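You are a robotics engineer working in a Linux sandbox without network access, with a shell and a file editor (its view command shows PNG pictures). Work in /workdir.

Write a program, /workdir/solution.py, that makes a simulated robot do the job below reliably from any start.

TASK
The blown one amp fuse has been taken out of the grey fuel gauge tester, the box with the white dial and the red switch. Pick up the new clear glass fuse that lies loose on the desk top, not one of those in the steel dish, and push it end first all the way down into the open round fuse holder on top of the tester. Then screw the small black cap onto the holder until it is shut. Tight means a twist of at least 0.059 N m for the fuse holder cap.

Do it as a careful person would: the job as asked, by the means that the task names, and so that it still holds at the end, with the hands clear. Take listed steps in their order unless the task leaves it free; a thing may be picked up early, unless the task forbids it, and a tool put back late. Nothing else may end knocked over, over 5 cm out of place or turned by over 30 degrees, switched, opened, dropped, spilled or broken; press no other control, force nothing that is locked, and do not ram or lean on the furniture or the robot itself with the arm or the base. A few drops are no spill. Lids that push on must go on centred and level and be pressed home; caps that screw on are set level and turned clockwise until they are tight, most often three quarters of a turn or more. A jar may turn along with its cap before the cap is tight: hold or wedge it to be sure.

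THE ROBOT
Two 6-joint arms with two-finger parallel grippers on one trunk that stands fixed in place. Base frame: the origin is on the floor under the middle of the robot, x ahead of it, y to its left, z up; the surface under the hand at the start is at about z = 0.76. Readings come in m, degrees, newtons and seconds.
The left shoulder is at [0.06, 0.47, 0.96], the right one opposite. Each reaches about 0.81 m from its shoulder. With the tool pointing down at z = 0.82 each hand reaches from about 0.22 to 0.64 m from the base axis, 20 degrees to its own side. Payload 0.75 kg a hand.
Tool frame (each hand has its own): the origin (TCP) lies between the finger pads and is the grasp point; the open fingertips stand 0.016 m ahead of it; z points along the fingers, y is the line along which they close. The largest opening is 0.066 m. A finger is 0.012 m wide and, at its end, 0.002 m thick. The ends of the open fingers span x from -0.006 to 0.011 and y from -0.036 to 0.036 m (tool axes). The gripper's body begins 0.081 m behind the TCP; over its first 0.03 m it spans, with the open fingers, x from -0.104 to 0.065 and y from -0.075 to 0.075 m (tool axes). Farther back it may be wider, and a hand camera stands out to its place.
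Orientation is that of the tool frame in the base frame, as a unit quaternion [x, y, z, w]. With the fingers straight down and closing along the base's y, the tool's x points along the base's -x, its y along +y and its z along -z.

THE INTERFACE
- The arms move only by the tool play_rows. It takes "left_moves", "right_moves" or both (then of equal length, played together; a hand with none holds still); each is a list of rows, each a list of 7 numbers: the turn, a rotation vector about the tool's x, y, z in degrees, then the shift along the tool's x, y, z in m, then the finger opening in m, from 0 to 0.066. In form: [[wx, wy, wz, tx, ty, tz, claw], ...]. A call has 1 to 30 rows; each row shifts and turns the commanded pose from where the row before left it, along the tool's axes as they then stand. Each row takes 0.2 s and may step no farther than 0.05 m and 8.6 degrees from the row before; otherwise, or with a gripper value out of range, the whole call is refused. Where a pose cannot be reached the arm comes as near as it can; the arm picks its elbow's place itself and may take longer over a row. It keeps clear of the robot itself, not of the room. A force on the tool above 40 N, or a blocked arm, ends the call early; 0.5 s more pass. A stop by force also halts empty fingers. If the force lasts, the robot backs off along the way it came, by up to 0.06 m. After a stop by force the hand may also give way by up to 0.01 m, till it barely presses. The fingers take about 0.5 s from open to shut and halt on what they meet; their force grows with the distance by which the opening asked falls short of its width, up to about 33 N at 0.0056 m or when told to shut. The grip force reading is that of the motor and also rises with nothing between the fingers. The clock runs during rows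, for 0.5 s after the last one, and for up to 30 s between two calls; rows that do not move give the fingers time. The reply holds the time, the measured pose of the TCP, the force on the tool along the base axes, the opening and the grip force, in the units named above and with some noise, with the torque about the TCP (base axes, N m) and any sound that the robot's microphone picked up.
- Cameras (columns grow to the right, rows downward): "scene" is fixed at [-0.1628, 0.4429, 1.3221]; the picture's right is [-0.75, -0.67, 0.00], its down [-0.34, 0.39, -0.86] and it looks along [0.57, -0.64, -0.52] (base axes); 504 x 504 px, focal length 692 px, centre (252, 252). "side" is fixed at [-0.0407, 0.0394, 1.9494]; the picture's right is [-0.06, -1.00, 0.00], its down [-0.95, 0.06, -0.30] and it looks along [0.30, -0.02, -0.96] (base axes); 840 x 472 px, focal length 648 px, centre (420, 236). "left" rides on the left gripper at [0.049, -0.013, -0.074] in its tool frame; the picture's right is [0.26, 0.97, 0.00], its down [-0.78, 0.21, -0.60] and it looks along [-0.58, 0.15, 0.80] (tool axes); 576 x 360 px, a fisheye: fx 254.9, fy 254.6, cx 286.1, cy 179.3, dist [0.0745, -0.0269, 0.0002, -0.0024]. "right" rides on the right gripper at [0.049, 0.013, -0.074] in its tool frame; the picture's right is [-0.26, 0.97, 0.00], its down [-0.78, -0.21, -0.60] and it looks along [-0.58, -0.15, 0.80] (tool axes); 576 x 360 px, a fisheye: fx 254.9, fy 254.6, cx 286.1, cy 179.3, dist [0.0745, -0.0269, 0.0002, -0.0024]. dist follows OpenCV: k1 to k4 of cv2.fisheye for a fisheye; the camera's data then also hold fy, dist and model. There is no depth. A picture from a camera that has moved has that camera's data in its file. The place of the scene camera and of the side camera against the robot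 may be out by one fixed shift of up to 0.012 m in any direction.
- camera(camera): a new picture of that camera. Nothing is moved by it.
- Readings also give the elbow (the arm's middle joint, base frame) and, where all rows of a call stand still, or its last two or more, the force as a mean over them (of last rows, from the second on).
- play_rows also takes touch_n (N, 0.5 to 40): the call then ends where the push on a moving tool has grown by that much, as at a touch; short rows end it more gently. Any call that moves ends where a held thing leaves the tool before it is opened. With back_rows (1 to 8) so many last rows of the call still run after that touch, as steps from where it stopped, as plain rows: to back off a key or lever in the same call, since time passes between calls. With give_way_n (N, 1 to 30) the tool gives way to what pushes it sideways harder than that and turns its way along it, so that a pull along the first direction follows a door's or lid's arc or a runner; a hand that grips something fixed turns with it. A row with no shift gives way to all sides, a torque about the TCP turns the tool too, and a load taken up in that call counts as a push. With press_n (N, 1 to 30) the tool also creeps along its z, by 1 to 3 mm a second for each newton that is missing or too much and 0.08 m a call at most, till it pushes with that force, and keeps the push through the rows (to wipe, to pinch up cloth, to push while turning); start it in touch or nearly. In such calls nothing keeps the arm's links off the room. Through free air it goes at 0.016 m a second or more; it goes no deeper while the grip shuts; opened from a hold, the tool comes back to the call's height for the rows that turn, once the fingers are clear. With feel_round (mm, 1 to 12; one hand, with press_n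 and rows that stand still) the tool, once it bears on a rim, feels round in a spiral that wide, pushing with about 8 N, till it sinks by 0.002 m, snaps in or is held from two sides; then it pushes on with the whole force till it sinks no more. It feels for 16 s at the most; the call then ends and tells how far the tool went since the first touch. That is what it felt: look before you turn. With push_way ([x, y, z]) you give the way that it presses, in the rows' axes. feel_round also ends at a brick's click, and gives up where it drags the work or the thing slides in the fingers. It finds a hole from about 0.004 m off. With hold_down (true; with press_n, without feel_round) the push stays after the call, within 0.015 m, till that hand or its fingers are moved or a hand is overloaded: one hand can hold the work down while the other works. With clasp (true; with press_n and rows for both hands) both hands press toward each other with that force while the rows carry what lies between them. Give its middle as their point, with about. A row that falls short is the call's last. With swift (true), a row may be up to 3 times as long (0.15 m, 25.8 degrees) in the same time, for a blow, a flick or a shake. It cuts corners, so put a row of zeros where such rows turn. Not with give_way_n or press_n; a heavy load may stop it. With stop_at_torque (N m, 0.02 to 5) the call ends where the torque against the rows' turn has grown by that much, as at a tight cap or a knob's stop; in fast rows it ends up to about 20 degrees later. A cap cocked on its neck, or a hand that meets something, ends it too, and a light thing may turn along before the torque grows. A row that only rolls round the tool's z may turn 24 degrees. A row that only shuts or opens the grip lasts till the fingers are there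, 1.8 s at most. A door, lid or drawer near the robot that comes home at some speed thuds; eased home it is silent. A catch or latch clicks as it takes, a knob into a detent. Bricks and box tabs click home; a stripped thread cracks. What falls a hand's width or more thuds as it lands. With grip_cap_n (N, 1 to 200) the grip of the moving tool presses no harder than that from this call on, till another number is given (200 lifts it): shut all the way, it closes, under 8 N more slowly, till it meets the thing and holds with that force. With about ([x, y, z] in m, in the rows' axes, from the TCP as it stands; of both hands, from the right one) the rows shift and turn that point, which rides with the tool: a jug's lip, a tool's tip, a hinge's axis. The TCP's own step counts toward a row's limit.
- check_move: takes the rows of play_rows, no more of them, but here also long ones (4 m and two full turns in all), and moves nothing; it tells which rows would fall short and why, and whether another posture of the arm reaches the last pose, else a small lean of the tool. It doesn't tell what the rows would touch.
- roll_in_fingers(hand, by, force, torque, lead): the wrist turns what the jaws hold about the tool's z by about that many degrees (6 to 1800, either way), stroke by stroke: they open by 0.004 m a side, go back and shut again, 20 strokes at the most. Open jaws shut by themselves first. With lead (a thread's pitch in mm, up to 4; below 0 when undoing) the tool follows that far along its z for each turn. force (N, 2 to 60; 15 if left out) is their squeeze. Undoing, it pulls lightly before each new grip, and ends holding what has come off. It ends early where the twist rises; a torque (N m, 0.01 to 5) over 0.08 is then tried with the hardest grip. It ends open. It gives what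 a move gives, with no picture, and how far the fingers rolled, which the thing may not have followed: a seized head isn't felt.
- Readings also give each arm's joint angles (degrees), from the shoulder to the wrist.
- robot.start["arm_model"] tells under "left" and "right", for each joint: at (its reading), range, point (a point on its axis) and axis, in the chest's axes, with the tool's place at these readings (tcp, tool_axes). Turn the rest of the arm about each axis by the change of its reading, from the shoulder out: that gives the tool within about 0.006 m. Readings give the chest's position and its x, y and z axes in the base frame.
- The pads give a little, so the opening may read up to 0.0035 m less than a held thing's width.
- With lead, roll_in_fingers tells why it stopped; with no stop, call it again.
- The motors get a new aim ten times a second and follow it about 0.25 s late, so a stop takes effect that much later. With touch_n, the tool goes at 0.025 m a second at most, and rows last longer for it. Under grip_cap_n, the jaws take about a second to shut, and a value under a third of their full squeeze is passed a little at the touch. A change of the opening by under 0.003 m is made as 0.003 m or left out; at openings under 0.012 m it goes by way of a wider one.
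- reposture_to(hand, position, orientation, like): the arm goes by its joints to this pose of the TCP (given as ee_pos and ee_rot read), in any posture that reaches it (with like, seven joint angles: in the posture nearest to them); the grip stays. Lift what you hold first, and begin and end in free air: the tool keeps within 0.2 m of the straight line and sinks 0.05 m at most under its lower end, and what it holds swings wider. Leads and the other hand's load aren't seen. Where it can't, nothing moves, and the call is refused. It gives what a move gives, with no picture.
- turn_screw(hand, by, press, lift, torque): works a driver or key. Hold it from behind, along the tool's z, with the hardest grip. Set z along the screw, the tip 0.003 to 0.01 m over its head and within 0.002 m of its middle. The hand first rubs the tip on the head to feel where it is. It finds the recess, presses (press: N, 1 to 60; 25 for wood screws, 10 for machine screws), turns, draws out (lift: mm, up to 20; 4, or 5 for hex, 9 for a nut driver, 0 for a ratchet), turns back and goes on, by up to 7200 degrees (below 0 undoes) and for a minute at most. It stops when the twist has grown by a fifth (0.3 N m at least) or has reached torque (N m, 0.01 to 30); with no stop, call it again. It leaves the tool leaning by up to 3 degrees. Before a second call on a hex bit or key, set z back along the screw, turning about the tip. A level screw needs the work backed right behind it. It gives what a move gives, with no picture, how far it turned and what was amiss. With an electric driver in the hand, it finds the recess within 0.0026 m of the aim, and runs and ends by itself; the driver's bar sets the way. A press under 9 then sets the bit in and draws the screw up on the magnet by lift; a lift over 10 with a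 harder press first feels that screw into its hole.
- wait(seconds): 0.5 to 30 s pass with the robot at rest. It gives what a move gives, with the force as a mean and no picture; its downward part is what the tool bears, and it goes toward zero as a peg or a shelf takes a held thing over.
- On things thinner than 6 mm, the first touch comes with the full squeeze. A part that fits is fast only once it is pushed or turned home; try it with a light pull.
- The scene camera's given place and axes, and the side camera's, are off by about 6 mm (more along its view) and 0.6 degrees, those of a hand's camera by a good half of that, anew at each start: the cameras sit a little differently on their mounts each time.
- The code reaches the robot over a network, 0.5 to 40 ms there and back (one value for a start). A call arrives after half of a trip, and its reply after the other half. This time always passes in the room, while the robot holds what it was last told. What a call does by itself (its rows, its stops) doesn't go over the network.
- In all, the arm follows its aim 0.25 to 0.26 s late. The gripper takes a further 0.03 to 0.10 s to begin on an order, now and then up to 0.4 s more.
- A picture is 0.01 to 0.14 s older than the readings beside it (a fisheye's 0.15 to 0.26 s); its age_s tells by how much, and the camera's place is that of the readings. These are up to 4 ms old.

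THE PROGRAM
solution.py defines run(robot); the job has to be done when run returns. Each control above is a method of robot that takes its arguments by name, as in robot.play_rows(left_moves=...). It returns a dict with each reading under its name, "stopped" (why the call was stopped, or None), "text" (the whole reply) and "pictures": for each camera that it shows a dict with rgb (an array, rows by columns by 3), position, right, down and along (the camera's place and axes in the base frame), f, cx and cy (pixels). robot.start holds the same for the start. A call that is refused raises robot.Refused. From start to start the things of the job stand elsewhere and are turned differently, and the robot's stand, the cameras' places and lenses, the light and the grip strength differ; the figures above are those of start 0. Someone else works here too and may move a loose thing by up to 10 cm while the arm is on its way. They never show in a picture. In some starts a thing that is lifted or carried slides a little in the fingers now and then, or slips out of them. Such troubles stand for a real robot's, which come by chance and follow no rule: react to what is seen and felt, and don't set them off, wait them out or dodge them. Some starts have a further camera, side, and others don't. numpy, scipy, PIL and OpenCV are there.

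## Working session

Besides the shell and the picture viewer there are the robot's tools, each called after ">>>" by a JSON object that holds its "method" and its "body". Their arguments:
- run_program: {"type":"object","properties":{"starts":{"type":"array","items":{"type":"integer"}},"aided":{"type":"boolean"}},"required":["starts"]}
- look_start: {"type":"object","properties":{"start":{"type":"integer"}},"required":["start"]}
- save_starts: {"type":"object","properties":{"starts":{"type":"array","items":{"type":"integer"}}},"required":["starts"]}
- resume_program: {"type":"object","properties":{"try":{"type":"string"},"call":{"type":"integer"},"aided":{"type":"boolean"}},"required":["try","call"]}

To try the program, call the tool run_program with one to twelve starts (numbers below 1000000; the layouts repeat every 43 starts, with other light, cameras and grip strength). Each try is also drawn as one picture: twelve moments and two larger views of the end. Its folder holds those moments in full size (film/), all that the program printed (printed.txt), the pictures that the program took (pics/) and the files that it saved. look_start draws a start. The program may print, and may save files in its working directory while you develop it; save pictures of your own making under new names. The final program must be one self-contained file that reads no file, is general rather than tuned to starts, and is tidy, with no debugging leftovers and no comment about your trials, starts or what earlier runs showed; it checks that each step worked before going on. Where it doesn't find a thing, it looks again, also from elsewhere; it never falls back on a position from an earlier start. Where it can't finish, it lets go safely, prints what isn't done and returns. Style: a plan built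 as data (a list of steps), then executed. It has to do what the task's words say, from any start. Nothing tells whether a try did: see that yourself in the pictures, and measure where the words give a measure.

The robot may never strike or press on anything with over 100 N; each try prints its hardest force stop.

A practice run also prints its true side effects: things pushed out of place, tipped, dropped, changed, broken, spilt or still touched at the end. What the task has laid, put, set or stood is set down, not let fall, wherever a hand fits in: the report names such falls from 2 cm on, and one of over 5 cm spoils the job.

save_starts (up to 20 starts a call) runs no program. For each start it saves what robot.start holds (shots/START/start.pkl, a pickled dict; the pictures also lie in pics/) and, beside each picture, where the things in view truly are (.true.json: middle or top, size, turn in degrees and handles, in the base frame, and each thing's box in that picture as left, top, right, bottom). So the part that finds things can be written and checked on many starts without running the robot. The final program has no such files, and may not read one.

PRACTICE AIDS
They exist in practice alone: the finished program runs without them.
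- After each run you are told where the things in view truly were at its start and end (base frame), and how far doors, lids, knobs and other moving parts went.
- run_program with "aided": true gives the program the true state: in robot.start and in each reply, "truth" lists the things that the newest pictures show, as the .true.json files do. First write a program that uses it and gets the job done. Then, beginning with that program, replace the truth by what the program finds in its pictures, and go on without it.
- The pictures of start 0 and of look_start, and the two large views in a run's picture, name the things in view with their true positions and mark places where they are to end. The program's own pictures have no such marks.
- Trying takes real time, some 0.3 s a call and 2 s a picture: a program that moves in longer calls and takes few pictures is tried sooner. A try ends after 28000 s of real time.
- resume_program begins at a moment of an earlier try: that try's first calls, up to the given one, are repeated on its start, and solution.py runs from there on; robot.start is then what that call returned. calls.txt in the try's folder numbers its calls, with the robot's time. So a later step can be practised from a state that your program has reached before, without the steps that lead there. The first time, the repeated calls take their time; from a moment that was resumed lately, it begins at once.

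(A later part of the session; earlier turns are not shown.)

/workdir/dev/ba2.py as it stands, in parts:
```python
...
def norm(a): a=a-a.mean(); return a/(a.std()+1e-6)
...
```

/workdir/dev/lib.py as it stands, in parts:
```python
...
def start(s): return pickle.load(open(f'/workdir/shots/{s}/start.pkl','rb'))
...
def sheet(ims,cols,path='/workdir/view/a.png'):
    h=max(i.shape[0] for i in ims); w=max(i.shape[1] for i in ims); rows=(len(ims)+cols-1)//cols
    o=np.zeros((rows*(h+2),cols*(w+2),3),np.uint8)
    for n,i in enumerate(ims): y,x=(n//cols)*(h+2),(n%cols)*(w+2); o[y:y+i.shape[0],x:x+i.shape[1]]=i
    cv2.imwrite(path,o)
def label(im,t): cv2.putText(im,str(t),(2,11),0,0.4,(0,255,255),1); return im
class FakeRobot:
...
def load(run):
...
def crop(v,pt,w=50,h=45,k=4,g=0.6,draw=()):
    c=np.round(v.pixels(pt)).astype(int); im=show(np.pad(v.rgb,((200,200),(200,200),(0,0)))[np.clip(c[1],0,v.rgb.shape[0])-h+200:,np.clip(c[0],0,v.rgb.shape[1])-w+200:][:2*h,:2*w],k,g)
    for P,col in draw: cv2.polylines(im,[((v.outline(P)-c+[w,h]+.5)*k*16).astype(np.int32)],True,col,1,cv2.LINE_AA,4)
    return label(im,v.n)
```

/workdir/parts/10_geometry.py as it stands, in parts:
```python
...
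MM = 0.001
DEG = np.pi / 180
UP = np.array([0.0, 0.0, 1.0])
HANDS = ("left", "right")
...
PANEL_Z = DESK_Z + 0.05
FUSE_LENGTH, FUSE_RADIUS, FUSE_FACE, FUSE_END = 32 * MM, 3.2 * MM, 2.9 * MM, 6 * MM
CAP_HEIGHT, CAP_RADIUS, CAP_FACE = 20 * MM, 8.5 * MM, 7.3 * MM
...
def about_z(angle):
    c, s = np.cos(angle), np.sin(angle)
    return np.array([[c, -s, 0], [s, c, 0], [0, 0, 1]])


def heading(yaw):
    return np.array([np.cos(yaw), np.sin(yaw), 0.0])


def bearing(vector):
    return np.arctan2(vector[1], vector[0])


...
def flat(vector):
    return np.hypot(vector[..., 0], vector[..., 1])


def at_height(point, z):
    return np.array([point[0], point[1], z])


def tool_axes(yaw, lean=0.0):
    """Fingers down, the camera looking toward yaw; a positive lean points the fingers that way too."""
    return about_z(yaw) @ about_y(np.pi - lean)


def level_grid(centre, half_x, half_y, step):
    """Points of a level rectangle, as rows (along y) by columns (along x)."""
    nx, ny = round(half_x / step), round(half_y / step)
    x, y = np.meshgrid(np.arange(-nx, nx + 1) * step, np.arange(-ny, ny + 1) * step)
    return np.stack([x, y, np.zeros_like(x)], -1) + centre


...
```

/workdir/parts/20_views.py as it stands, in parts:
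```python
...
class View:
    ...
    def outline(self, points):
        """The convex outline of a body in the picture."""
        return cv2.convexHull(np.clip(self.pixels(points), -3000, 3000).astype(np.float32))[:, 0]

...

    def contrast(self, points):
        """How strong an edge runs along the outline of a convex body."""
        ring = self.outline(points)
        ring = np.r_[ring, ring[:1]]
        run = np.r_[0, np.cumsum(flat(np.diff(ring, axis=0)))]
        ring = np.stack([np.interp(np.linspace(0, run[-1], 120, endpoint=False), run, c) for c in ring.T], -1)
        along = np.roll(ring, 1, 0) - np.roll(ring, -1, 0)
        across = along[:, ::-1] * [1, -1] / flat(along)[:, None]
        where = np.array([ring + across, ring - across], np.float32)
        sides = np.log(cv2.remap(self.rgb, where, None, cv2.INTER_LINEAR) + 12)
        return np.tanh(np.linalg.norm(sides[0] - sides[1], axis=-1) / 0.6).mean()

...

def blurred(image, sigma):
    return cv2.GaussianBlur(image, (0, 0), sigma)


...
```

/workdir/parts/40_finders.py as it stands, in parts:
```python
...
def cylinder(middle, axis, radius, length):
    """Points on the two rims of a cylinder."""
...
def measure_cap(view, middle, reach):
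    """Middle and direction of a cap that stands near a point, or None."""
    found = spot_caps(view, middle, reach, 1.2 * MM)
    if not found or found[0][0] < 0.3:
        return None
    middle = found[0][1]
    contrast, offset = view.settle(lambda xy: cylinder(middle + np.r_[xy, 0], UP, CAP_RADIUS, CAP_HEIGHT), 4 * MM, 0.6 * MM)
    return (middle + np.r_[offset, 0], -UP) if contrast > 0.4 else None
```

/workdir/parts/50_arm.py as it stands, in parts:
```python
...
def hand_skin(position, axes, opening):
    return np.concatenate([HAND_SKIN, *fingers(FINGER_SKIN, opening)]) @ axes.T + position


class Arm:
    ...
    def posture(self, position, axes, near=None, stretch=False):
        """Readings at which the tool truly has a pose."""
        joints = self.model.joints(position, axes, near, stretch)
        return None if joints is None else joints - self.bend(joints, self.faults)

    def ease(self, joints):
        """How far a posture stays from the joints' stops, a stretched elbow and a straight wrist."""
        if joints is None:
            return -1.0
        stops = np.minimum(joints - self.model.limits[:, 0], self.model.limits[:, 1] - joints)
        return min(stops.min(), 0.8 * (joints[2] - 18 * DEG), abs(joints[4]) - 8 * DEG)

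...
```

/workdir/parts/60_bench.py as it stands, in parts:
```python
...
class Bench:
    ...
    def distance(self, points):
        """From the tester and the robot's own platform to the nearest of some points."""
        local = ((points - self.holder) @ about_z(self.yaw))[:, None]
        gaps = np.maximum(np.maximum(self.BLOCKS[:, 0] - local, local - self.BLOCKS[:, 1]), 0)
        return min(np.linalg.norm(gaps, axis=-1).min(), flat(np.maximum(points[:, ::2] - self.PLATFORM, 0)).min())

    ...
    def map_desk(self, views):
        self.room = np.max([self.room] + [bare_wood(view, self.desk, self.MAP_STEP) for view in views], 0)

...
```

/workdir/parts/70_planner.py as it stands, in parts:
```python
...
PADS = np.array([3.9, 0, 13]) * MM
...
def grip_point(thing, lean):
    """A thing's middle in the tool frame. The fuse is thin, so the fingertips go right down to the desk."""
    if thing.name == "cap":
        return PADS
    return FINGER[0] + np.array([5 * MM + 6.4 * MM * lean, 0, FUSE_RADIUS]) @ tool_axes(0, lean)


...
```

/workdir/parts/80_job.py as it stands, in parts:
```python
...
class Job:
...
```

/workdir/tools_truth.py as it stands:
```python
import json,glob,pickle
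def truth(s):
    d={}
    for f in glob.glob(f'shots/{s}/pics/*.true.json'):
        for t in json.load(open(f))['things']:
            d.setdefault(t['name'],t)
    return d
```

View /workdir/view/a.png

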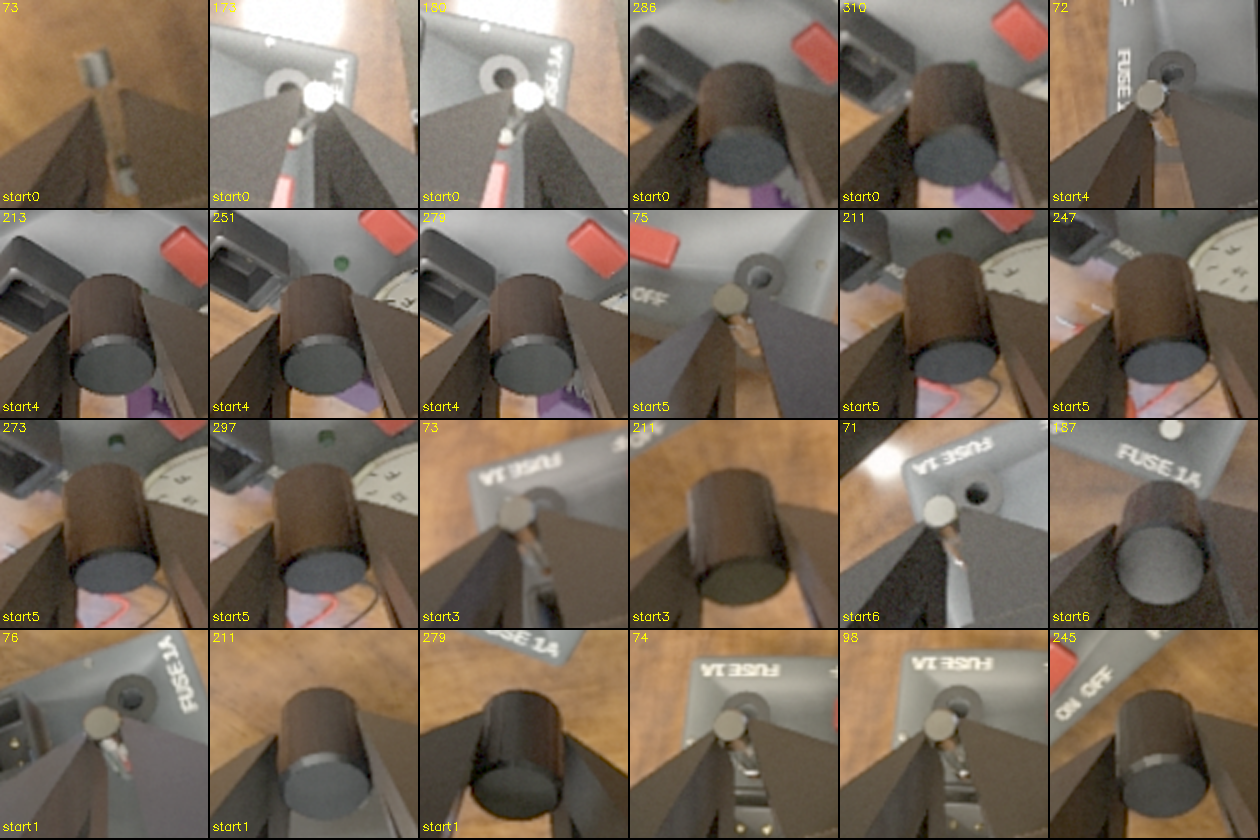

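```bash
cd /workdir && cat > dev/z4.py <<'EOF'
exec(open('dev/lib.py').read())
ims=[]
for s in map(int,sys.argv[1:]):
    S=start(s); j=Job(FakeRobot(S)); b=j.bench; fixed=[v for v in b.views if v.fisheye is None]; b.map_desk(fixed); T=truth(s)
    b.holder=at_height(T['tester fuse holder']['top'],PANEL_Z); b.yaw=T['tester fuse holder']['yaw']*DEG
    b.fuse.middle=np.array(T['one amp fuse']['centre']); b.fuse.axis=heading((T['one amp fuse']['yaw']+90)*DEG); b.cap.middle=np.array(T['fuse holder cap']['centre']); b.cap.axis=-UP
    print(s,'fuse',b.fuse.middle,b.fuse.axis,'dist',b.distance(b.fuse.middle[None])/MM,'holder',b.holder,b.yaw/DEG,[a.model.shoulder for a in b.arms])
    for arm in b.arms:
        for yaw in (bearing(b.fuse.axis),bearing(-b.fuse.axis)):
            o=[]
            for lean in (-30,-15,0,15,30,45):
                ax=tool_axes(yaw,lean*DEG); pos=b.fuse.middle-ax@grip_point(b.fuse,abs(lean)*DEG)
                e=min(arm.ease(arm.posture(pos,ax)),arm.ease(arm.posture(pos+.05*UP,ax)))/DEG
                o.append(f'{lean}: e{e:.0f} r{b.distance(hand_skin(pos,ax,.0204))/MM:.1f}/{b.distance(hand_skin(pos,ax,.013))/MM:.1f}')
            print('  ',arm.hand[0],round(yaw/DEG),' | '.join(o))
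    im=np.full((400,400,3),255,np.uint8); P=lambda p:(int(200-(p[1]-0.0)*1000),int(400-(p[0]-0.2)*1000))
    for blk in b.BLOCKS:
        c=[b.holder+about_z(b.yaw)@[blk[i][0],blk[k][1],0] for i,k in ((0,0),(0,1),(1,1),(1,0))]; cv2.polylines(im,[np.array([P(p) for p in c])],True,(0,0,0))
    cv2.line(im,P(b.fuse.middle-b.fuse.axis*.016),P(b.fuse.middle+b.fuse.axis*.016),(255,0,0),5); cv2.circle(im,P(b.cap.middle),8,(0,0,255),-1); cv2.circle(im,P(b.holder),8,(0,128,0),1)
    ims.append(label(im,s))
sheet(ims,3)
EOF
python3 dev/z4.py 10 26 11 22 0 6
```

```text
10 fuse [ 0.42 -0.06  0.76] [1. 0. 0.] dist 26.488611746472547 holder [0.41 0.09 0.81] 88.0 [array([0.06, 0.47, 0.96]), array([ 0.06, -0.47,  0.96])]
   l 0 -30: e-57 r0.0/0.0 | -15: e-57 r0.0/0.0 | 0: e-57 r0.0/0.0 | 15: e-57 r0.0/0.0 | 30: e5 r0.0/0.0 | 45: e7 r0.0/0.0
   l -180 -30: e5 r0.0/0.0 | -15: e-57 r0.0/0.0 | 0: e-57 r0.0/0.0 | 15: e-57 r0.0/0.0 | 30: e-57 r0.0/2.2 | 45: e-57 r6.8/10.3
   r 0 -30: e-57 r0.0/0.0 | -15: e7 r0.0/0.0 | 0: e18 r0.0/0.0 | 15: e24 r0.0/0.0 | 30: e27 r0.0/0.0 | 45: e26 r0.0/0.0
   r -180 -30: e27 r0.0/0.0 | -15: e25 r0.0/0.0 | 0: e19 r0.0/0.0 | 15: e8 r0.0/0.0 | 30: e-57 r0.0/2.2 | 45: e-57 r6.8/10.3
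26 fuse [0.34 0.26 0.76] [0.71 0.71 0.  ] dist 24.083261120685233 holder [0.33 0.31 0.81] 45.0 [array([0.06, 0.47, 0.96]), array([ 0.06, -0.47,  0.96])]
   l 45 -30: e40 r0.0/0.0 | -15: e36 r0.0/0.0 | 0: e29 r0.0/0.0 | 15: e31 r0.0/0.0 | 30: e40 r0.0/0.0 | 45: e29 r0.0/0.0
   l -135 -30: e40 r0.0/0.0 | -15: e31 r0.0/0.0 | 0: e29 r0.0/0.0 | 15: e36 r0.0/0.0 | 30: e37 r0.0/0.0 | 45: e28 r0.0/0.0
   r 45 -30: e-57 r0.0/0.0 | -15: e-57 r0.0/0.0 | 0: e-57 r0.0/0.0 | 15: e-57 r0.0/0.0 | 30: e-57 r0.0/0.0 | 45: e-57 r0.0/0.0
   r -135 -30: e-57 r0.0/0.0 | -15: e-57 r0.0/0.0 | 0: e-57 r0.0/0.0 | 15: e-57 r0.0/0.0 | 30: e-57 r0.0/0.0 | 45: e-57 r0.0/0.0
11 fuse [ 0.37 -0.11  0.76] [1. 0. 0.] dist 37.87849988476355 holder [0.34 0.05 0.81] 92.0 [array([0.06, 0.47, 0.96]), array([ 0.06, -0.47,  0.96])]
   l 0 -30: e-57 r7.4/9.3 | -15: e-57 r2.3/6.0 | 0: e-57 r0.8/2.0 | 15: e-57 r0.0/1.2 | 30: e-57 r0.0/0.0 | 45: e-6 r0.0/0.0
   l -180 -30: e-57 r0.0/0.0 | -15: e-57 r0.0/1.4 | 0: e-57 r0.8/1.9 | 15: e-57 r2.4/6.1 | 30: e-57 r11.7/13.0 | 45: e-57 r20.2/22.3
   r 0 -30: e14 r7.4/9.3 | -15: e24 r2.3/6.0 | 0: e31 r0.8/2.0 | 15: e32 r0.0/1.2 | 30: e28 r0.0/0.0 | 45: e34 r0.0/0.0
   r -180 -30: e28 r0.0/0.0 | -15: e32 r0.0/1.4 | 0: e31 r0.8/1.9 | 15: e24 r2.4/6.1 | 30: e14 r11.7/13.0 | 45: e-0 r20.2/22.3
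22 fuse [ 0.42 -0.01  0.76] [1. 0. 0.] dist 44.176980876803015 holder [0.45 0.06 0.81] 3.0 [array([0.06, 0.47, 0.96]), array([ 0.06, -0.47,  0.96])]
   l 0 -30: e-57 r2.8/6.5 | -15: e-57 r3.0/6.5 | 0: e-3 r5.8/7.0 | 15: e12 r1.2/3.3 | 30: e17 r0.0/2.4 | 45: e17 r0.0/1.7
   l -180 -30: e17 r0.0/2.6 | -15: e12 r1.6/3.5 | 0: e2 r5.8/6.9 | 15: e-57 r2.9/6.5 | 30: e-57 r3.0/6.5 | 45: e-57 r3.1/6.8
   r 0 -30: e-57 r2.8/6.5 | -15: e-57 r3.0/6.5 | 0: e7 r5.8/7.0 | 15: e16 r1.2/3.3 | 30: e20 r0.0/2.4 | 45: e20 r0.0/1.7
   r -180 -30: e20 r0.0/2.6 | -15: e17 r1.6/3.5 | 0: e9 r5.8/6.9 | 15: e-57 r2.9/6.5 | 30: e-57 r3.0/6.5 | 45: e-57 r3.1/6.8
0 fuse [ 0.37 -0.06  0.76] [1. 0. 0.] dist 64.47061812235498 holder [0.29 0.03 0.81] -102.0 [array([0.06, 0.47, 0.96]), array([ 0.06, -0.47,  0.96])]
   l 0 -30: e-57 r42.0/44.1 | -15: e-57 r31.0/32.9 | 0: e-57 r20.4/23.2 | 15: e6 r15.2/18.3 | 30: e11 r13.4/13.4 | 45: e11 r3.3/3.3
   l -180 -30: e11 r0.0/0.0 | -15: e6 r12.3/12.3 | 0: e-57 r18.5/21.6 | 15: e-57 r31.9/33.8 | 30: e-57 r45.8/47.7 | 45: e-57 r54.0/56.7
   r 0 -30: e5 r42.0/44.1 | -15: e17 r31.0/32.9 | 0: e24 r20.4/23.2 | 15: e29 r15.2/18.3 | 30: e31 r13.4/13.4 | 45: e29 r3.3/3.3
   r -180 -30: e31 r0.0/0.0 | -15: e29 r12.3/12.3 | 0: e25 r18.5/21.6 | 15: e17 r31.9/33.8 | 30: e5 r45.8/47.7 | 45: e-57 r54.0/56.7
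6 fuse [ 0.37 -0.11  0.76] [1. 0. 0.] dist 91.27838002132322 holder [0.3  0.02 0.81] -112.0 [array([0.06, 0.47, 0.96]), array([ 0.06, -0.47,  0.96])]
   l 0 -30: e-57 r60.1/62.9 | -15: e-57 r51.2/51.6 | 0: e-57 r40.0/40.0 | 15: e-57 r37.6/37.6 | 30: e-57 r37.4/37.4 | 45: e-6 r35.2/35.2
   l -180 -30: e-57 r0.0/0.0 | -15: e-57 r12.3/12.3 | 0: e-57 r40.0/40.0 | 15: e-57 r50.8/50.8 | 30: e-57 r62.3/64.9 | 45: e-57 r73.6/76.3
   r 0 -30: e14 r60.1/62.9 | -15: e24 r51.2/51.6 | 0: e31 r40.0/40.0 | 15: e32 r37.6/37.6 | 30: e28 r37.4/37.4 | 45: e34 r35.2/35.2
   r -180 -30: e28 r0.0/0.0 | -15: e32 r12.3/12.3 | 0: e31 r40.0/40.0 | 15: e24 r50.8/50.8 | 30: e14 r62.3/64.9 | 45: e-0 r73.6/76.3
```

View /workdir/view/a.png

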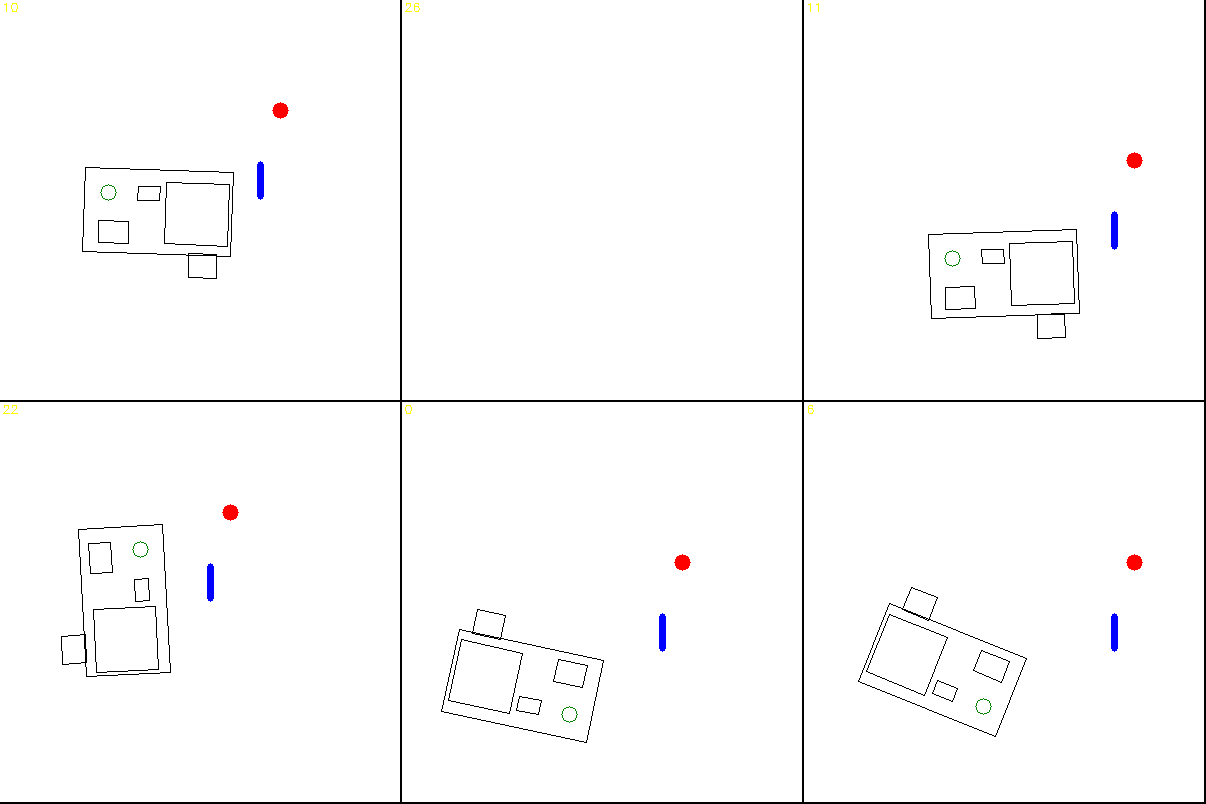

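```bash
cd /workdir && cat > dev/z5.py <<'EOF'
exec(open('dev/lib.py').read())
for run in sys.argv[1:]:
    D,V,A=load(run); L={e['n']:e for e in D['log']}
    for e in D['log']:
        r=e['rep']
        for h in HANDS:
            if e['call']!='camera' and any(w in e['who'] for w in ('mate','put_down','pick')) and 'let_go' not in e['who'] and 0.004<r[h+'_opening']<0.019 and r[h+'_grip_force']<25 and (e['call']=='wait' or e['kw'].get(h+'_moves',[[1]])[0][-1]==0) and (h+'_moves' in e['kw']):
                print(run,'loose',e['n'],h,r[h+'_opening'],r[h+'_grip_force'],r['text'][:0])
    for v in V:
        if 'mate' in v.who and v.cam in HANDS and 'sight_tester' not in v.who:
            p,ax=v.tool; name='fuse holder cap' if v.opening>0.01 else 'one amp fuse'
            t=v.truth.get(name); h=v.truth.get('tester fuse holder'); ex=L[v.n+1]['extra']
            if t and h:
                rel=about_z(ex['yaw']-h['yaw']*DEG)@(np.array(t['centre'])-at_height(h['top'],PANEL_Z))+ex['holder']
                print(run,v.n,name[-4:],'true in tool',((rel-p)@ax/MM).round(1),'lean',round(np.arccos(-ax[2,2])/DEG),'holder z',round((ex['holder'][2]-PANEL_Z)/MM,1),{k:t[k] for k in t if k not in('name','box','centre')})
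EOF
python3 dev/z5.py 022_start5 022_start3 022_start4 022_start6 022_start1 021
```

```text
022_start5 loose 207 right 0.0168 0.1 
022_start5 75 fuse true in tool [ 1.6  0.5 19.2] lean 45 holder z 0.2 {'size': [0.006, 0.006, 0.032], 'yaw': 143.0, 'tilt': 1, 'foot_top_z': [0.853, 0.885]}
022_start5 211  cap true in tool [ 6.1 -0.1 13.2] lean 29 holder z -1.5 {'size': [0.017, 0.017, 0.02], 'yaw': -60.0, 'tilt': 2, 'foot_top_z': [0.866, 0.887]}
022_start5 247  cap true in tool [ 6.2  0.2 13. ] lean 30 holder z -1.6 {'size': [0.017, 0.017, 0.02], 'yaw': -60.0, 'tilt': 3, 'foot_top_z': [0.873, 0.895]}
022_start5 273  cap true in tool [ 5.9 -0.4 13.9] lean 30 holder z -1.9 {'size': [0.017, 0.017, 0.02], 'yaw': -60.0, 'tilt': 2, 'foot_top_z': [0.865, 0.886]}
022_start5 297  cap true in tool [ 5.8  0.  13.1] lean 30 holder z -1.8 {'size': [0.017, 0.017, 0.02], 'yaw': -60.0, 'tilt': 3, 'foot_top_z': [0.866, 0.887]}
022_start5 320  cap true in tool [ 5.7 -0.1 13.4] lean 29 holder z -1.9 {'size': [0.017, 0.017, 0.02], 'yaw': -56.0, 'tilt': 2, 'foot_top_z': [0.865, 0.886]}
022_start3 73 fuse true in tool [ 0.6 -0.4 19.7] lean 46 holder z 0.3 {'size': [0.006, 0.006, 0.032], 'yaw': -142.0, 'tilt': 1, 'foot_top_z': [0.855, 0.887]}
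022_start3 211  cap true in tool [ 3.5  0.8 14.2] lean 29 holder z -0.6 {'size': [0.017, 0.017, 0.02], 'yaw': -90.0, 'tilt': 0, 'foot_top_z': [0.866, 0.886]}
022_start4 72 fuse true in tool [ 0.2  0.4 21.1] lean 45 holder z 0.8 {'size': [0.006, 0.006, 0.032], 'yaw': -153.0, 'tilt': 1, 'foot_top_z': [0.852, 0.884]}
022_start4 213  cap true in tool [ 2.2  0.4 13. ] lean 14 holder z 0.5 {'size': [0.017, 0.017, 0.02], 'yaw': -72.0, 'tilt': 1, 'foot_top_z': [0.866, 0.886]}
022_start4 251  cap true in tool [ 1.8  0.6 12.7] lean 16 holder z 0.6 {'size': [0.017, 0.017, 0.02], 'yaw': -72.0, 'tilt': 3, 'foot_top_z': [0.879, 0.901]}
022_start4 279  cap true in tool [ 1.9  0.3 12.4] lean 15 holder z 0.7 {'size': [0.017, 0.017, 0.02], 'yaw': -71.0, 'tilt': 2, 'foot_top_z': [0.871, 0.892]}
022_start6 71 fuse true in tool [ 0.5 -1.1 21.5] lean 46 holder z 1.3 {'size': [0.006, 0.006, 0.032], 'yaw': -98.0, 'tilt': 1, 'foot_top_z': [0.851, 0.883]}
022_start6 187  cap true in tool [ 3.3  0.6 13. ] lean 1 holder z 0.7 {'size': [0.017, 0.017, 0.02], 'yaw': 106.0, 'tilt': 1, 'foot_top_z': [0.871, 0.891]}
022_start1 76 fuse true in tool [ 0.5  0.4 20.5] lean 45 holder z 0.4 {'size': [0.006, 0.006, 0.032], 'yaw': 159.0, 'tilt': 0, 'foot_top_z': [0.851, 0.883]}
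022_start1 279  cap true in tool [ 3.1  0.3 11.1] lean 15 holder z 0.4 {'size': [0.017, 0.017, 0.02], 'yaw': -5.0, 'tilt': 0, 'foot_top_z': [0.867, 0.887]}
021 loose 66 right 0.005 23.7 
021 loose 67 right 0.005 24.0 
021 loose 68 right 0.005 23.7 
021 loose 69 right 0.005 23.8 
021 loose 70 right 0.005 24.4 
021 loose 71 right 0.005 23.8 
021 loose 72 right 0.005 24.2 
021 loose 75 right 0.005 24.1 
021 loose 76 right 0.005 24.1 
021 loose 77 right 0.005 23.8 
021 loose 78 right 0.005 24.0 
021 loose 79 right 0.005 24.2 
021 loose 80 right 0.005 23.6 
021 loose 81 right 0.005 24.3 
021 loose 82 right 0.005 24.0 
021 loose 83 right 0.005 23.9 
021 loose 84 right 0.005 23.8 
021 loose 85 right 0.005 24.6 
021 loose 86 right 0.005 24.4 
021 loose 87 right 0.005 23.7 
021 loose 88 right 0.005 23.8 
021 loose 89 right 0.005 24.3 
021 loose 90 right 0.005 24.2 
021 loose 91 right 0.005 23.6 
021 loose 92 right 0.005 24.3 
021 loose 93 right 0.005 24.0 
021 loose 94 right 0.005 24.1 
021 loose 95 right 0.005 24.0 
021 loose 96 right 0.005 24.5 
021 loose 99 right 0.005 24.3 
021 loose 100 right 0.005 23.3 
021 loose 101 right 0.005 24.4 
021 loose 102 right 0.005 24.3 
021 loose 103 right 0.005 24.3 
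021 loose 104 right 0.005 24.2 
021 loose 105 right 0.005 24.3 
021 loose 106 right 0.005 24.4 
021 loose 107 right 0.005 24.1 
021 loose 108 right 0.005 24.3 
021 loose 109 right 0.005 24.5 
021 loose 110 right 0.005 24.2 
021 loose 111 right 0.005 24.1 
021 loose 112 right 0.005 24.1 
021 loose 113 right 0.005 23.6 
021 loose 114 right 0.005 24.2 
021 loose 115 right 0.005 24.0 
021 loose 116 right 0.005 23.5 
021 loose 117 right 0.005 23.7 
021 loose 118 right 0.005 24.1 
021 loose 119 right 0.005 24.2 
021 loose 120 right 0.005 24.0 
021 loose 121 right 0.005 24.0 
021 loose 122 right 0.005 23.7 
021 loose 123 right 0.005 24.6 
021 loose 124 right 0.005 23.8 
021 loose 125 right 0.005 23.8 
021 loose 126 right 0.005 23.8 
021 loose 237 right 0.0155 24.5 
021 loose 238 right 0.0154 24.2 
021 loose 239 right 0.0154 23.8 
021 loose 240 right 0.0154 24.4 
021 loose 241 right 0.0154 24.2 
021 loose 242 right 0.0154 24.3 
021 loose 243 right 0.0154 23.9 
021 loose 246 right 0.0154 23.9 
021 loose 247 right 0.0154 23.6 
021 loose 248 right 0.0154 23.8 
021 loose 249 right 0.0154 24.2 
021 loose 250 right 0.0154 23.9 
021 loose 251 right 0.0154 24.0 
021 loose 252 right 0.0154 23.7 
021 loose 253 right 0.0154 23.9 
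021 loose 254 right 0.0154 24.3 
021 loose 255 right 0.0154 23.9 
021 loose 256 right 0.0154 24.0 
021 loose 257 right 0.0154 24.5 
021 loose 258 right 0.0154 24.0 
021 loose 259 right 0.0154 23.8 
021 loose 260 right 0.0154 24.3 
021 loose 261 right 0.0154 24.5 
021 loose 262 right 0.0154 23.9 
021 loose 263 right 0.0154 22.9 
021 loose 264 right 0.0154 24.0 
021 loose 265 right 0.0154 23.7 
021 74 fuse true in tool [ 0.3 -0.  21.9] lean 46 holder z 0.3 {'size': [0.006, 0.006, 0.032], 'yaw': -141.0, 'tilt': 1, 'foot_top_z': [0.856, 0.888]}
021 98 fuse true in tool [ 0.3  0.8 22.2] lean 45 holder z 0.2 {'size': [0.006, 0.006, 0.032], 'yaw': -141.0, 'tilt': 0, 'foot_top_z': [0.852, 0.884]}
021 245  cap true in tool [ 2.5  0.1 13.2] lean 16 holder z 0.4 {'size': [0.017, 0.017, 0.02], 'yaw': -60.0, 'tilt': 1, 'foot_top_z': [0.869, 0.889]}
```

```bash
cd /workdir && python3 - <<'EOF'
import re
def sub(path, old, new, count=1):
    s=open(path).read(); assert s.count(old)>=1, (path, old); open(path,'w').write(s.replace(old,new,count))
s=open('parts/20_views.py').read()
a=s.index('    def contrast(self, points):'); b=s.index('def blurred(')
s=s[:a]+'''    def border(self, points):
        """Evenly spaced pixels on the outline of a convex body, and the way out at each."""
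        ring = self.outline(points)
        ring = np.r_[ring, ring[:1]]
        run = np.r_[0, np.cumsum(flat(np.diff(ring, axis=0)))]
        ring = np.stack([np.interp(np.linspace(0, run[-1], 90, endpoint=False), run, c) for c in ring.T], -1)
        along = np.roll(ring, -1, 0) - np.roll(ring, 1, 0)
        return ring, along[:, ::-1] * [1, -1] / flat(along)[:, None]

    def tones(self, *pixels):
        return np.log(cv2.remap(self.rgb, np.array(pixels, np.float32), None, cv2.INTER_LINEAR) + 12)

    def contrast(self, points):
        """How strong an edge runs along the outline of a convex body."""
        ring, out = self.border(points)
        outer, inner = self.tones(ring + out, ring - out)
        return np.tanh(np.linalg.norm(outer - inner, axis=-1) / 0.6).mean()

    def evenness(self, points):
        """How well a flat face, which is all of one tone, stands out from what surrounds it."""
        ring, out = self.border(points)
        middle = ring.mean(0)
        outer, *inner = self.tones(ring + out, *[middle + share * (ring - out - middle) for share in (1, 0.7, 0.35)])
        tone, spread = np.mean(inner, (0, 1)), np.linalg.norm(np.std(inner, (0, 1)))
        return np.tanh(np.linalg.norm(outer - tone, axis=-1) / (2 * spread + 0.15)).mean()


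def settle(score, reach, step):
    """The highest value of a function of two offsets within a reach, and these offsets."""
    offsets = np.zeros(2)
    for half, stride in ((reach, step), (step, step / 4)):
        grid = level_grid(0, *np.broadcast_to(half, 2), stride)[..., :2].reshape(-1, 2) + offsets
        scores = [score(cell) for cell in grid]
        offsets = grid[np.argmax(scores)]
    return max(scores), offsets


'''+s[b:]
open('parts/20_views.py','w').write(s)
sub('parts/40_finders.py','''    contrast, offset = view.settle(lambda xy: cylinder(middle + np.r_[xy, 0], UP, CAP_RADIUS, CAP_HEIGHT), 4 * MM, 0.6 * MM)''',
'''    contrast, offset = settle(lambda x: view.contrast(cylinder(middle + np.r_[x, 0], UP, CAP_RADIUS, CAP_HEIGHT)), 4 * MM, 0.6 * MM)''')
EOF
cat > dev/z6.py <<'EOF'
exec(open('dev/lib.py').read())
ims=[]
for run in sys.argv[1:]:
    D,V,A=load(run); k=0
    for v in V:
        if 'mate' in v.who and v.cam in HANDS and 'sight_tester' not in v.who and 'views_of' not in v.who:
            p,ax=v.tool; cap=v.opening>0.01
            axis=-UP@ax*[1,0,1]; mid=PADS if cap else np.array([0,0,20.3])*MM; L,R,F=(CAP_HEIGHT,CAP_RADIUS,CAP_FACE) if cap else (FUSE_LENGTH,FUSE_RADIUS,FUSE_FACE)
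            side=np.array([np.cross([0,1,0],axis),[0,1,0]])
            face=lambda x:cylinder(p+ax@(mid-axis*L/2+x@side),ax@axis,F,0)
            body=lambda x:cylinder(p+ax@(mid+0.6*MM*axis+x@side),ax@axis,R,L-1.2*MM)
            res=[settle(lambda x:v.contrast(face(x)),(7*MM,1.5*MM),.5*MM),settle(lambda x:v.evenness(face(x)),(7*MM,1.5*MM),.5*MM)]
            if cap: res.append(settle(lambda x:v.contrast(body(x)),(7*MM,1.5*MM),.5*MM))
            ring,out=v.border(face(np.zeros(2))); assert ((ring-ring.mean(0))*out).sum()>0
            print(run,v.n,'cap' if cap else 'fuse',*[f'{c:.2f} {(o/MM).round(1)}' for c,o in res])
            k+=1
            if k<=3: ims.append(crop(v,p+ax@[0.008,0,0.012],42,42,3,0.5,[(face(res[0][1]),(0,0,255)),(face(res[1][1]),(0,255,0))]+([(body(res[2][1]),(255,255,0))] if cap else [])))
sheet(ims[:20],5)
EOF
python3 dev/z6.py 022_start0 022_start4 022_start5 022_start3 022_start6 022_start1 021
```

```text
022_start0 173 fuse 0.84 [-0.1 -0.5] 0.95 [ 0.  -0.5]
022_start0 180 fuse 0.90 [ 0.  -0.6] 0.97 [ 0.1 -0.5]
022_start0 286 cap 0.69 [-1.1  0. ] 0.84 [-0.9  0.1] 0.75 [-1.4 -0.5]
022_start0 310 cap 0.69 [-0.9 -0.1] 0.83 [-0.8  0. ] 0.72 [-1.4 -0.6]
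022_start0 337 cap 0.74 [-0.8  0. ] 0.86 [-0.8  0. ] 0.69 [-1.4 -0.6]
022_start0 364 cap 0.70 [-1.  -0.1] 0.84 [-0.8  0. ] 0.70 [-1.6 -0.6]
022_start0 389 cap 0.74 [-0.9 -0.1] 0.86 [-0.8  0. ] 0.71 [-1.5 -0.6]
022_start0 415 cap 0.73 [-0.9 -0.1] 0.85 [-0.9 -0.1] 0.71 [-1.6 -0.6]
022_start0 441 cap 0.76 [-0.9 -0.1] 0.90 [-0.9  0. ] 0.72 [-1.5 -0.6]
022_start0 468 cap 0.71 [-1.  -0.1] 0.83 [-0.9  0. ] 0.72 [-1.5 -0.6]
022_start0 565 cap 0.72 [-1.2 -0.1] 0.85 [-0.9  0. ] 0.73 [-1.4 -0.5]
022_start4 72 fuse 0.88 [0.4 0.5] 0.96 [0.4 0.2]
022_start4 213 cap 0.80 [-1.  0.] 0.87 [-1.  0.] 0.81 [-1.6 -0.2]
022_start4 251 cap 0.81 [-0.9  0. ] 0.89 [-0.8  0.1] 0.76 [-1.4 -0.2]
022_start4 279 cap 0.76 [-0.9 -0.1] 0.83 [-1.   0.1] 0.77 [-1.8 -0.2]
022_start5 75 fuse 0.68 [1.2 0.1] 0.84 [1.5 0.1]
022_start5 211 cap 0.89 [4.4 0.5] 0.94 [4.4 0.5] 0.68 [2.6 0.1]
022_start5 247 cap 0.91 [4.9 0.5] 0.97 [4.9 0.5] 0.76 [2.6 0.1]
022_start5 273 cap 0.90 [4.5 0.6] 0.96 [4.5 0.6] 0.69 [2.6 0.1]
022_start5 297 cap 0.90 [4.6 0.6] 0.95 [4.6 0.6] 0.70 [2.5 0.2]
022_start5 320 cap 0.91 [4.1 0.5] 0.96 [4.1 0.5] 0.66 [2.1 0.2]
022_start3 73 fuse 0.61 [ 0.1 -0.1] 0.77 [ 0.6 -0.2]
022_start3 211 cap 0.76 [1.9 0. ] 0.84 [2.2 0. ] 0.77 [ 0.8 -0.6]
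022_start6 71 fuse 0.87 [0.4 0.1] 0.93 [0.5 0. ]
022_start6 187 cap 0.89 [0.1 0. ] 0.82 [-0.1  0. ] 0.78 [ 0.  -0.1]
022_start1 76 fuse 0.82 [0.4 0.4] 0.93 [0.6 0.2]
022_start1 279 cap 0.79 [-1.4  0.2] 0.67 [-1.9 -0.2] 0.87 [-1.8  0.5]
021 74 fuse 0.83 [0.1 0.4] 0.89 [0.2 0.1]
021 98 fuse 0.86 [0.2 0.4] 0.91 [0.4 0.2]
021 245 cap 0.81 [-0.5  0. ] 0.92 [-0.5  0. ] 0.80 [-0.9 -0.2]
```

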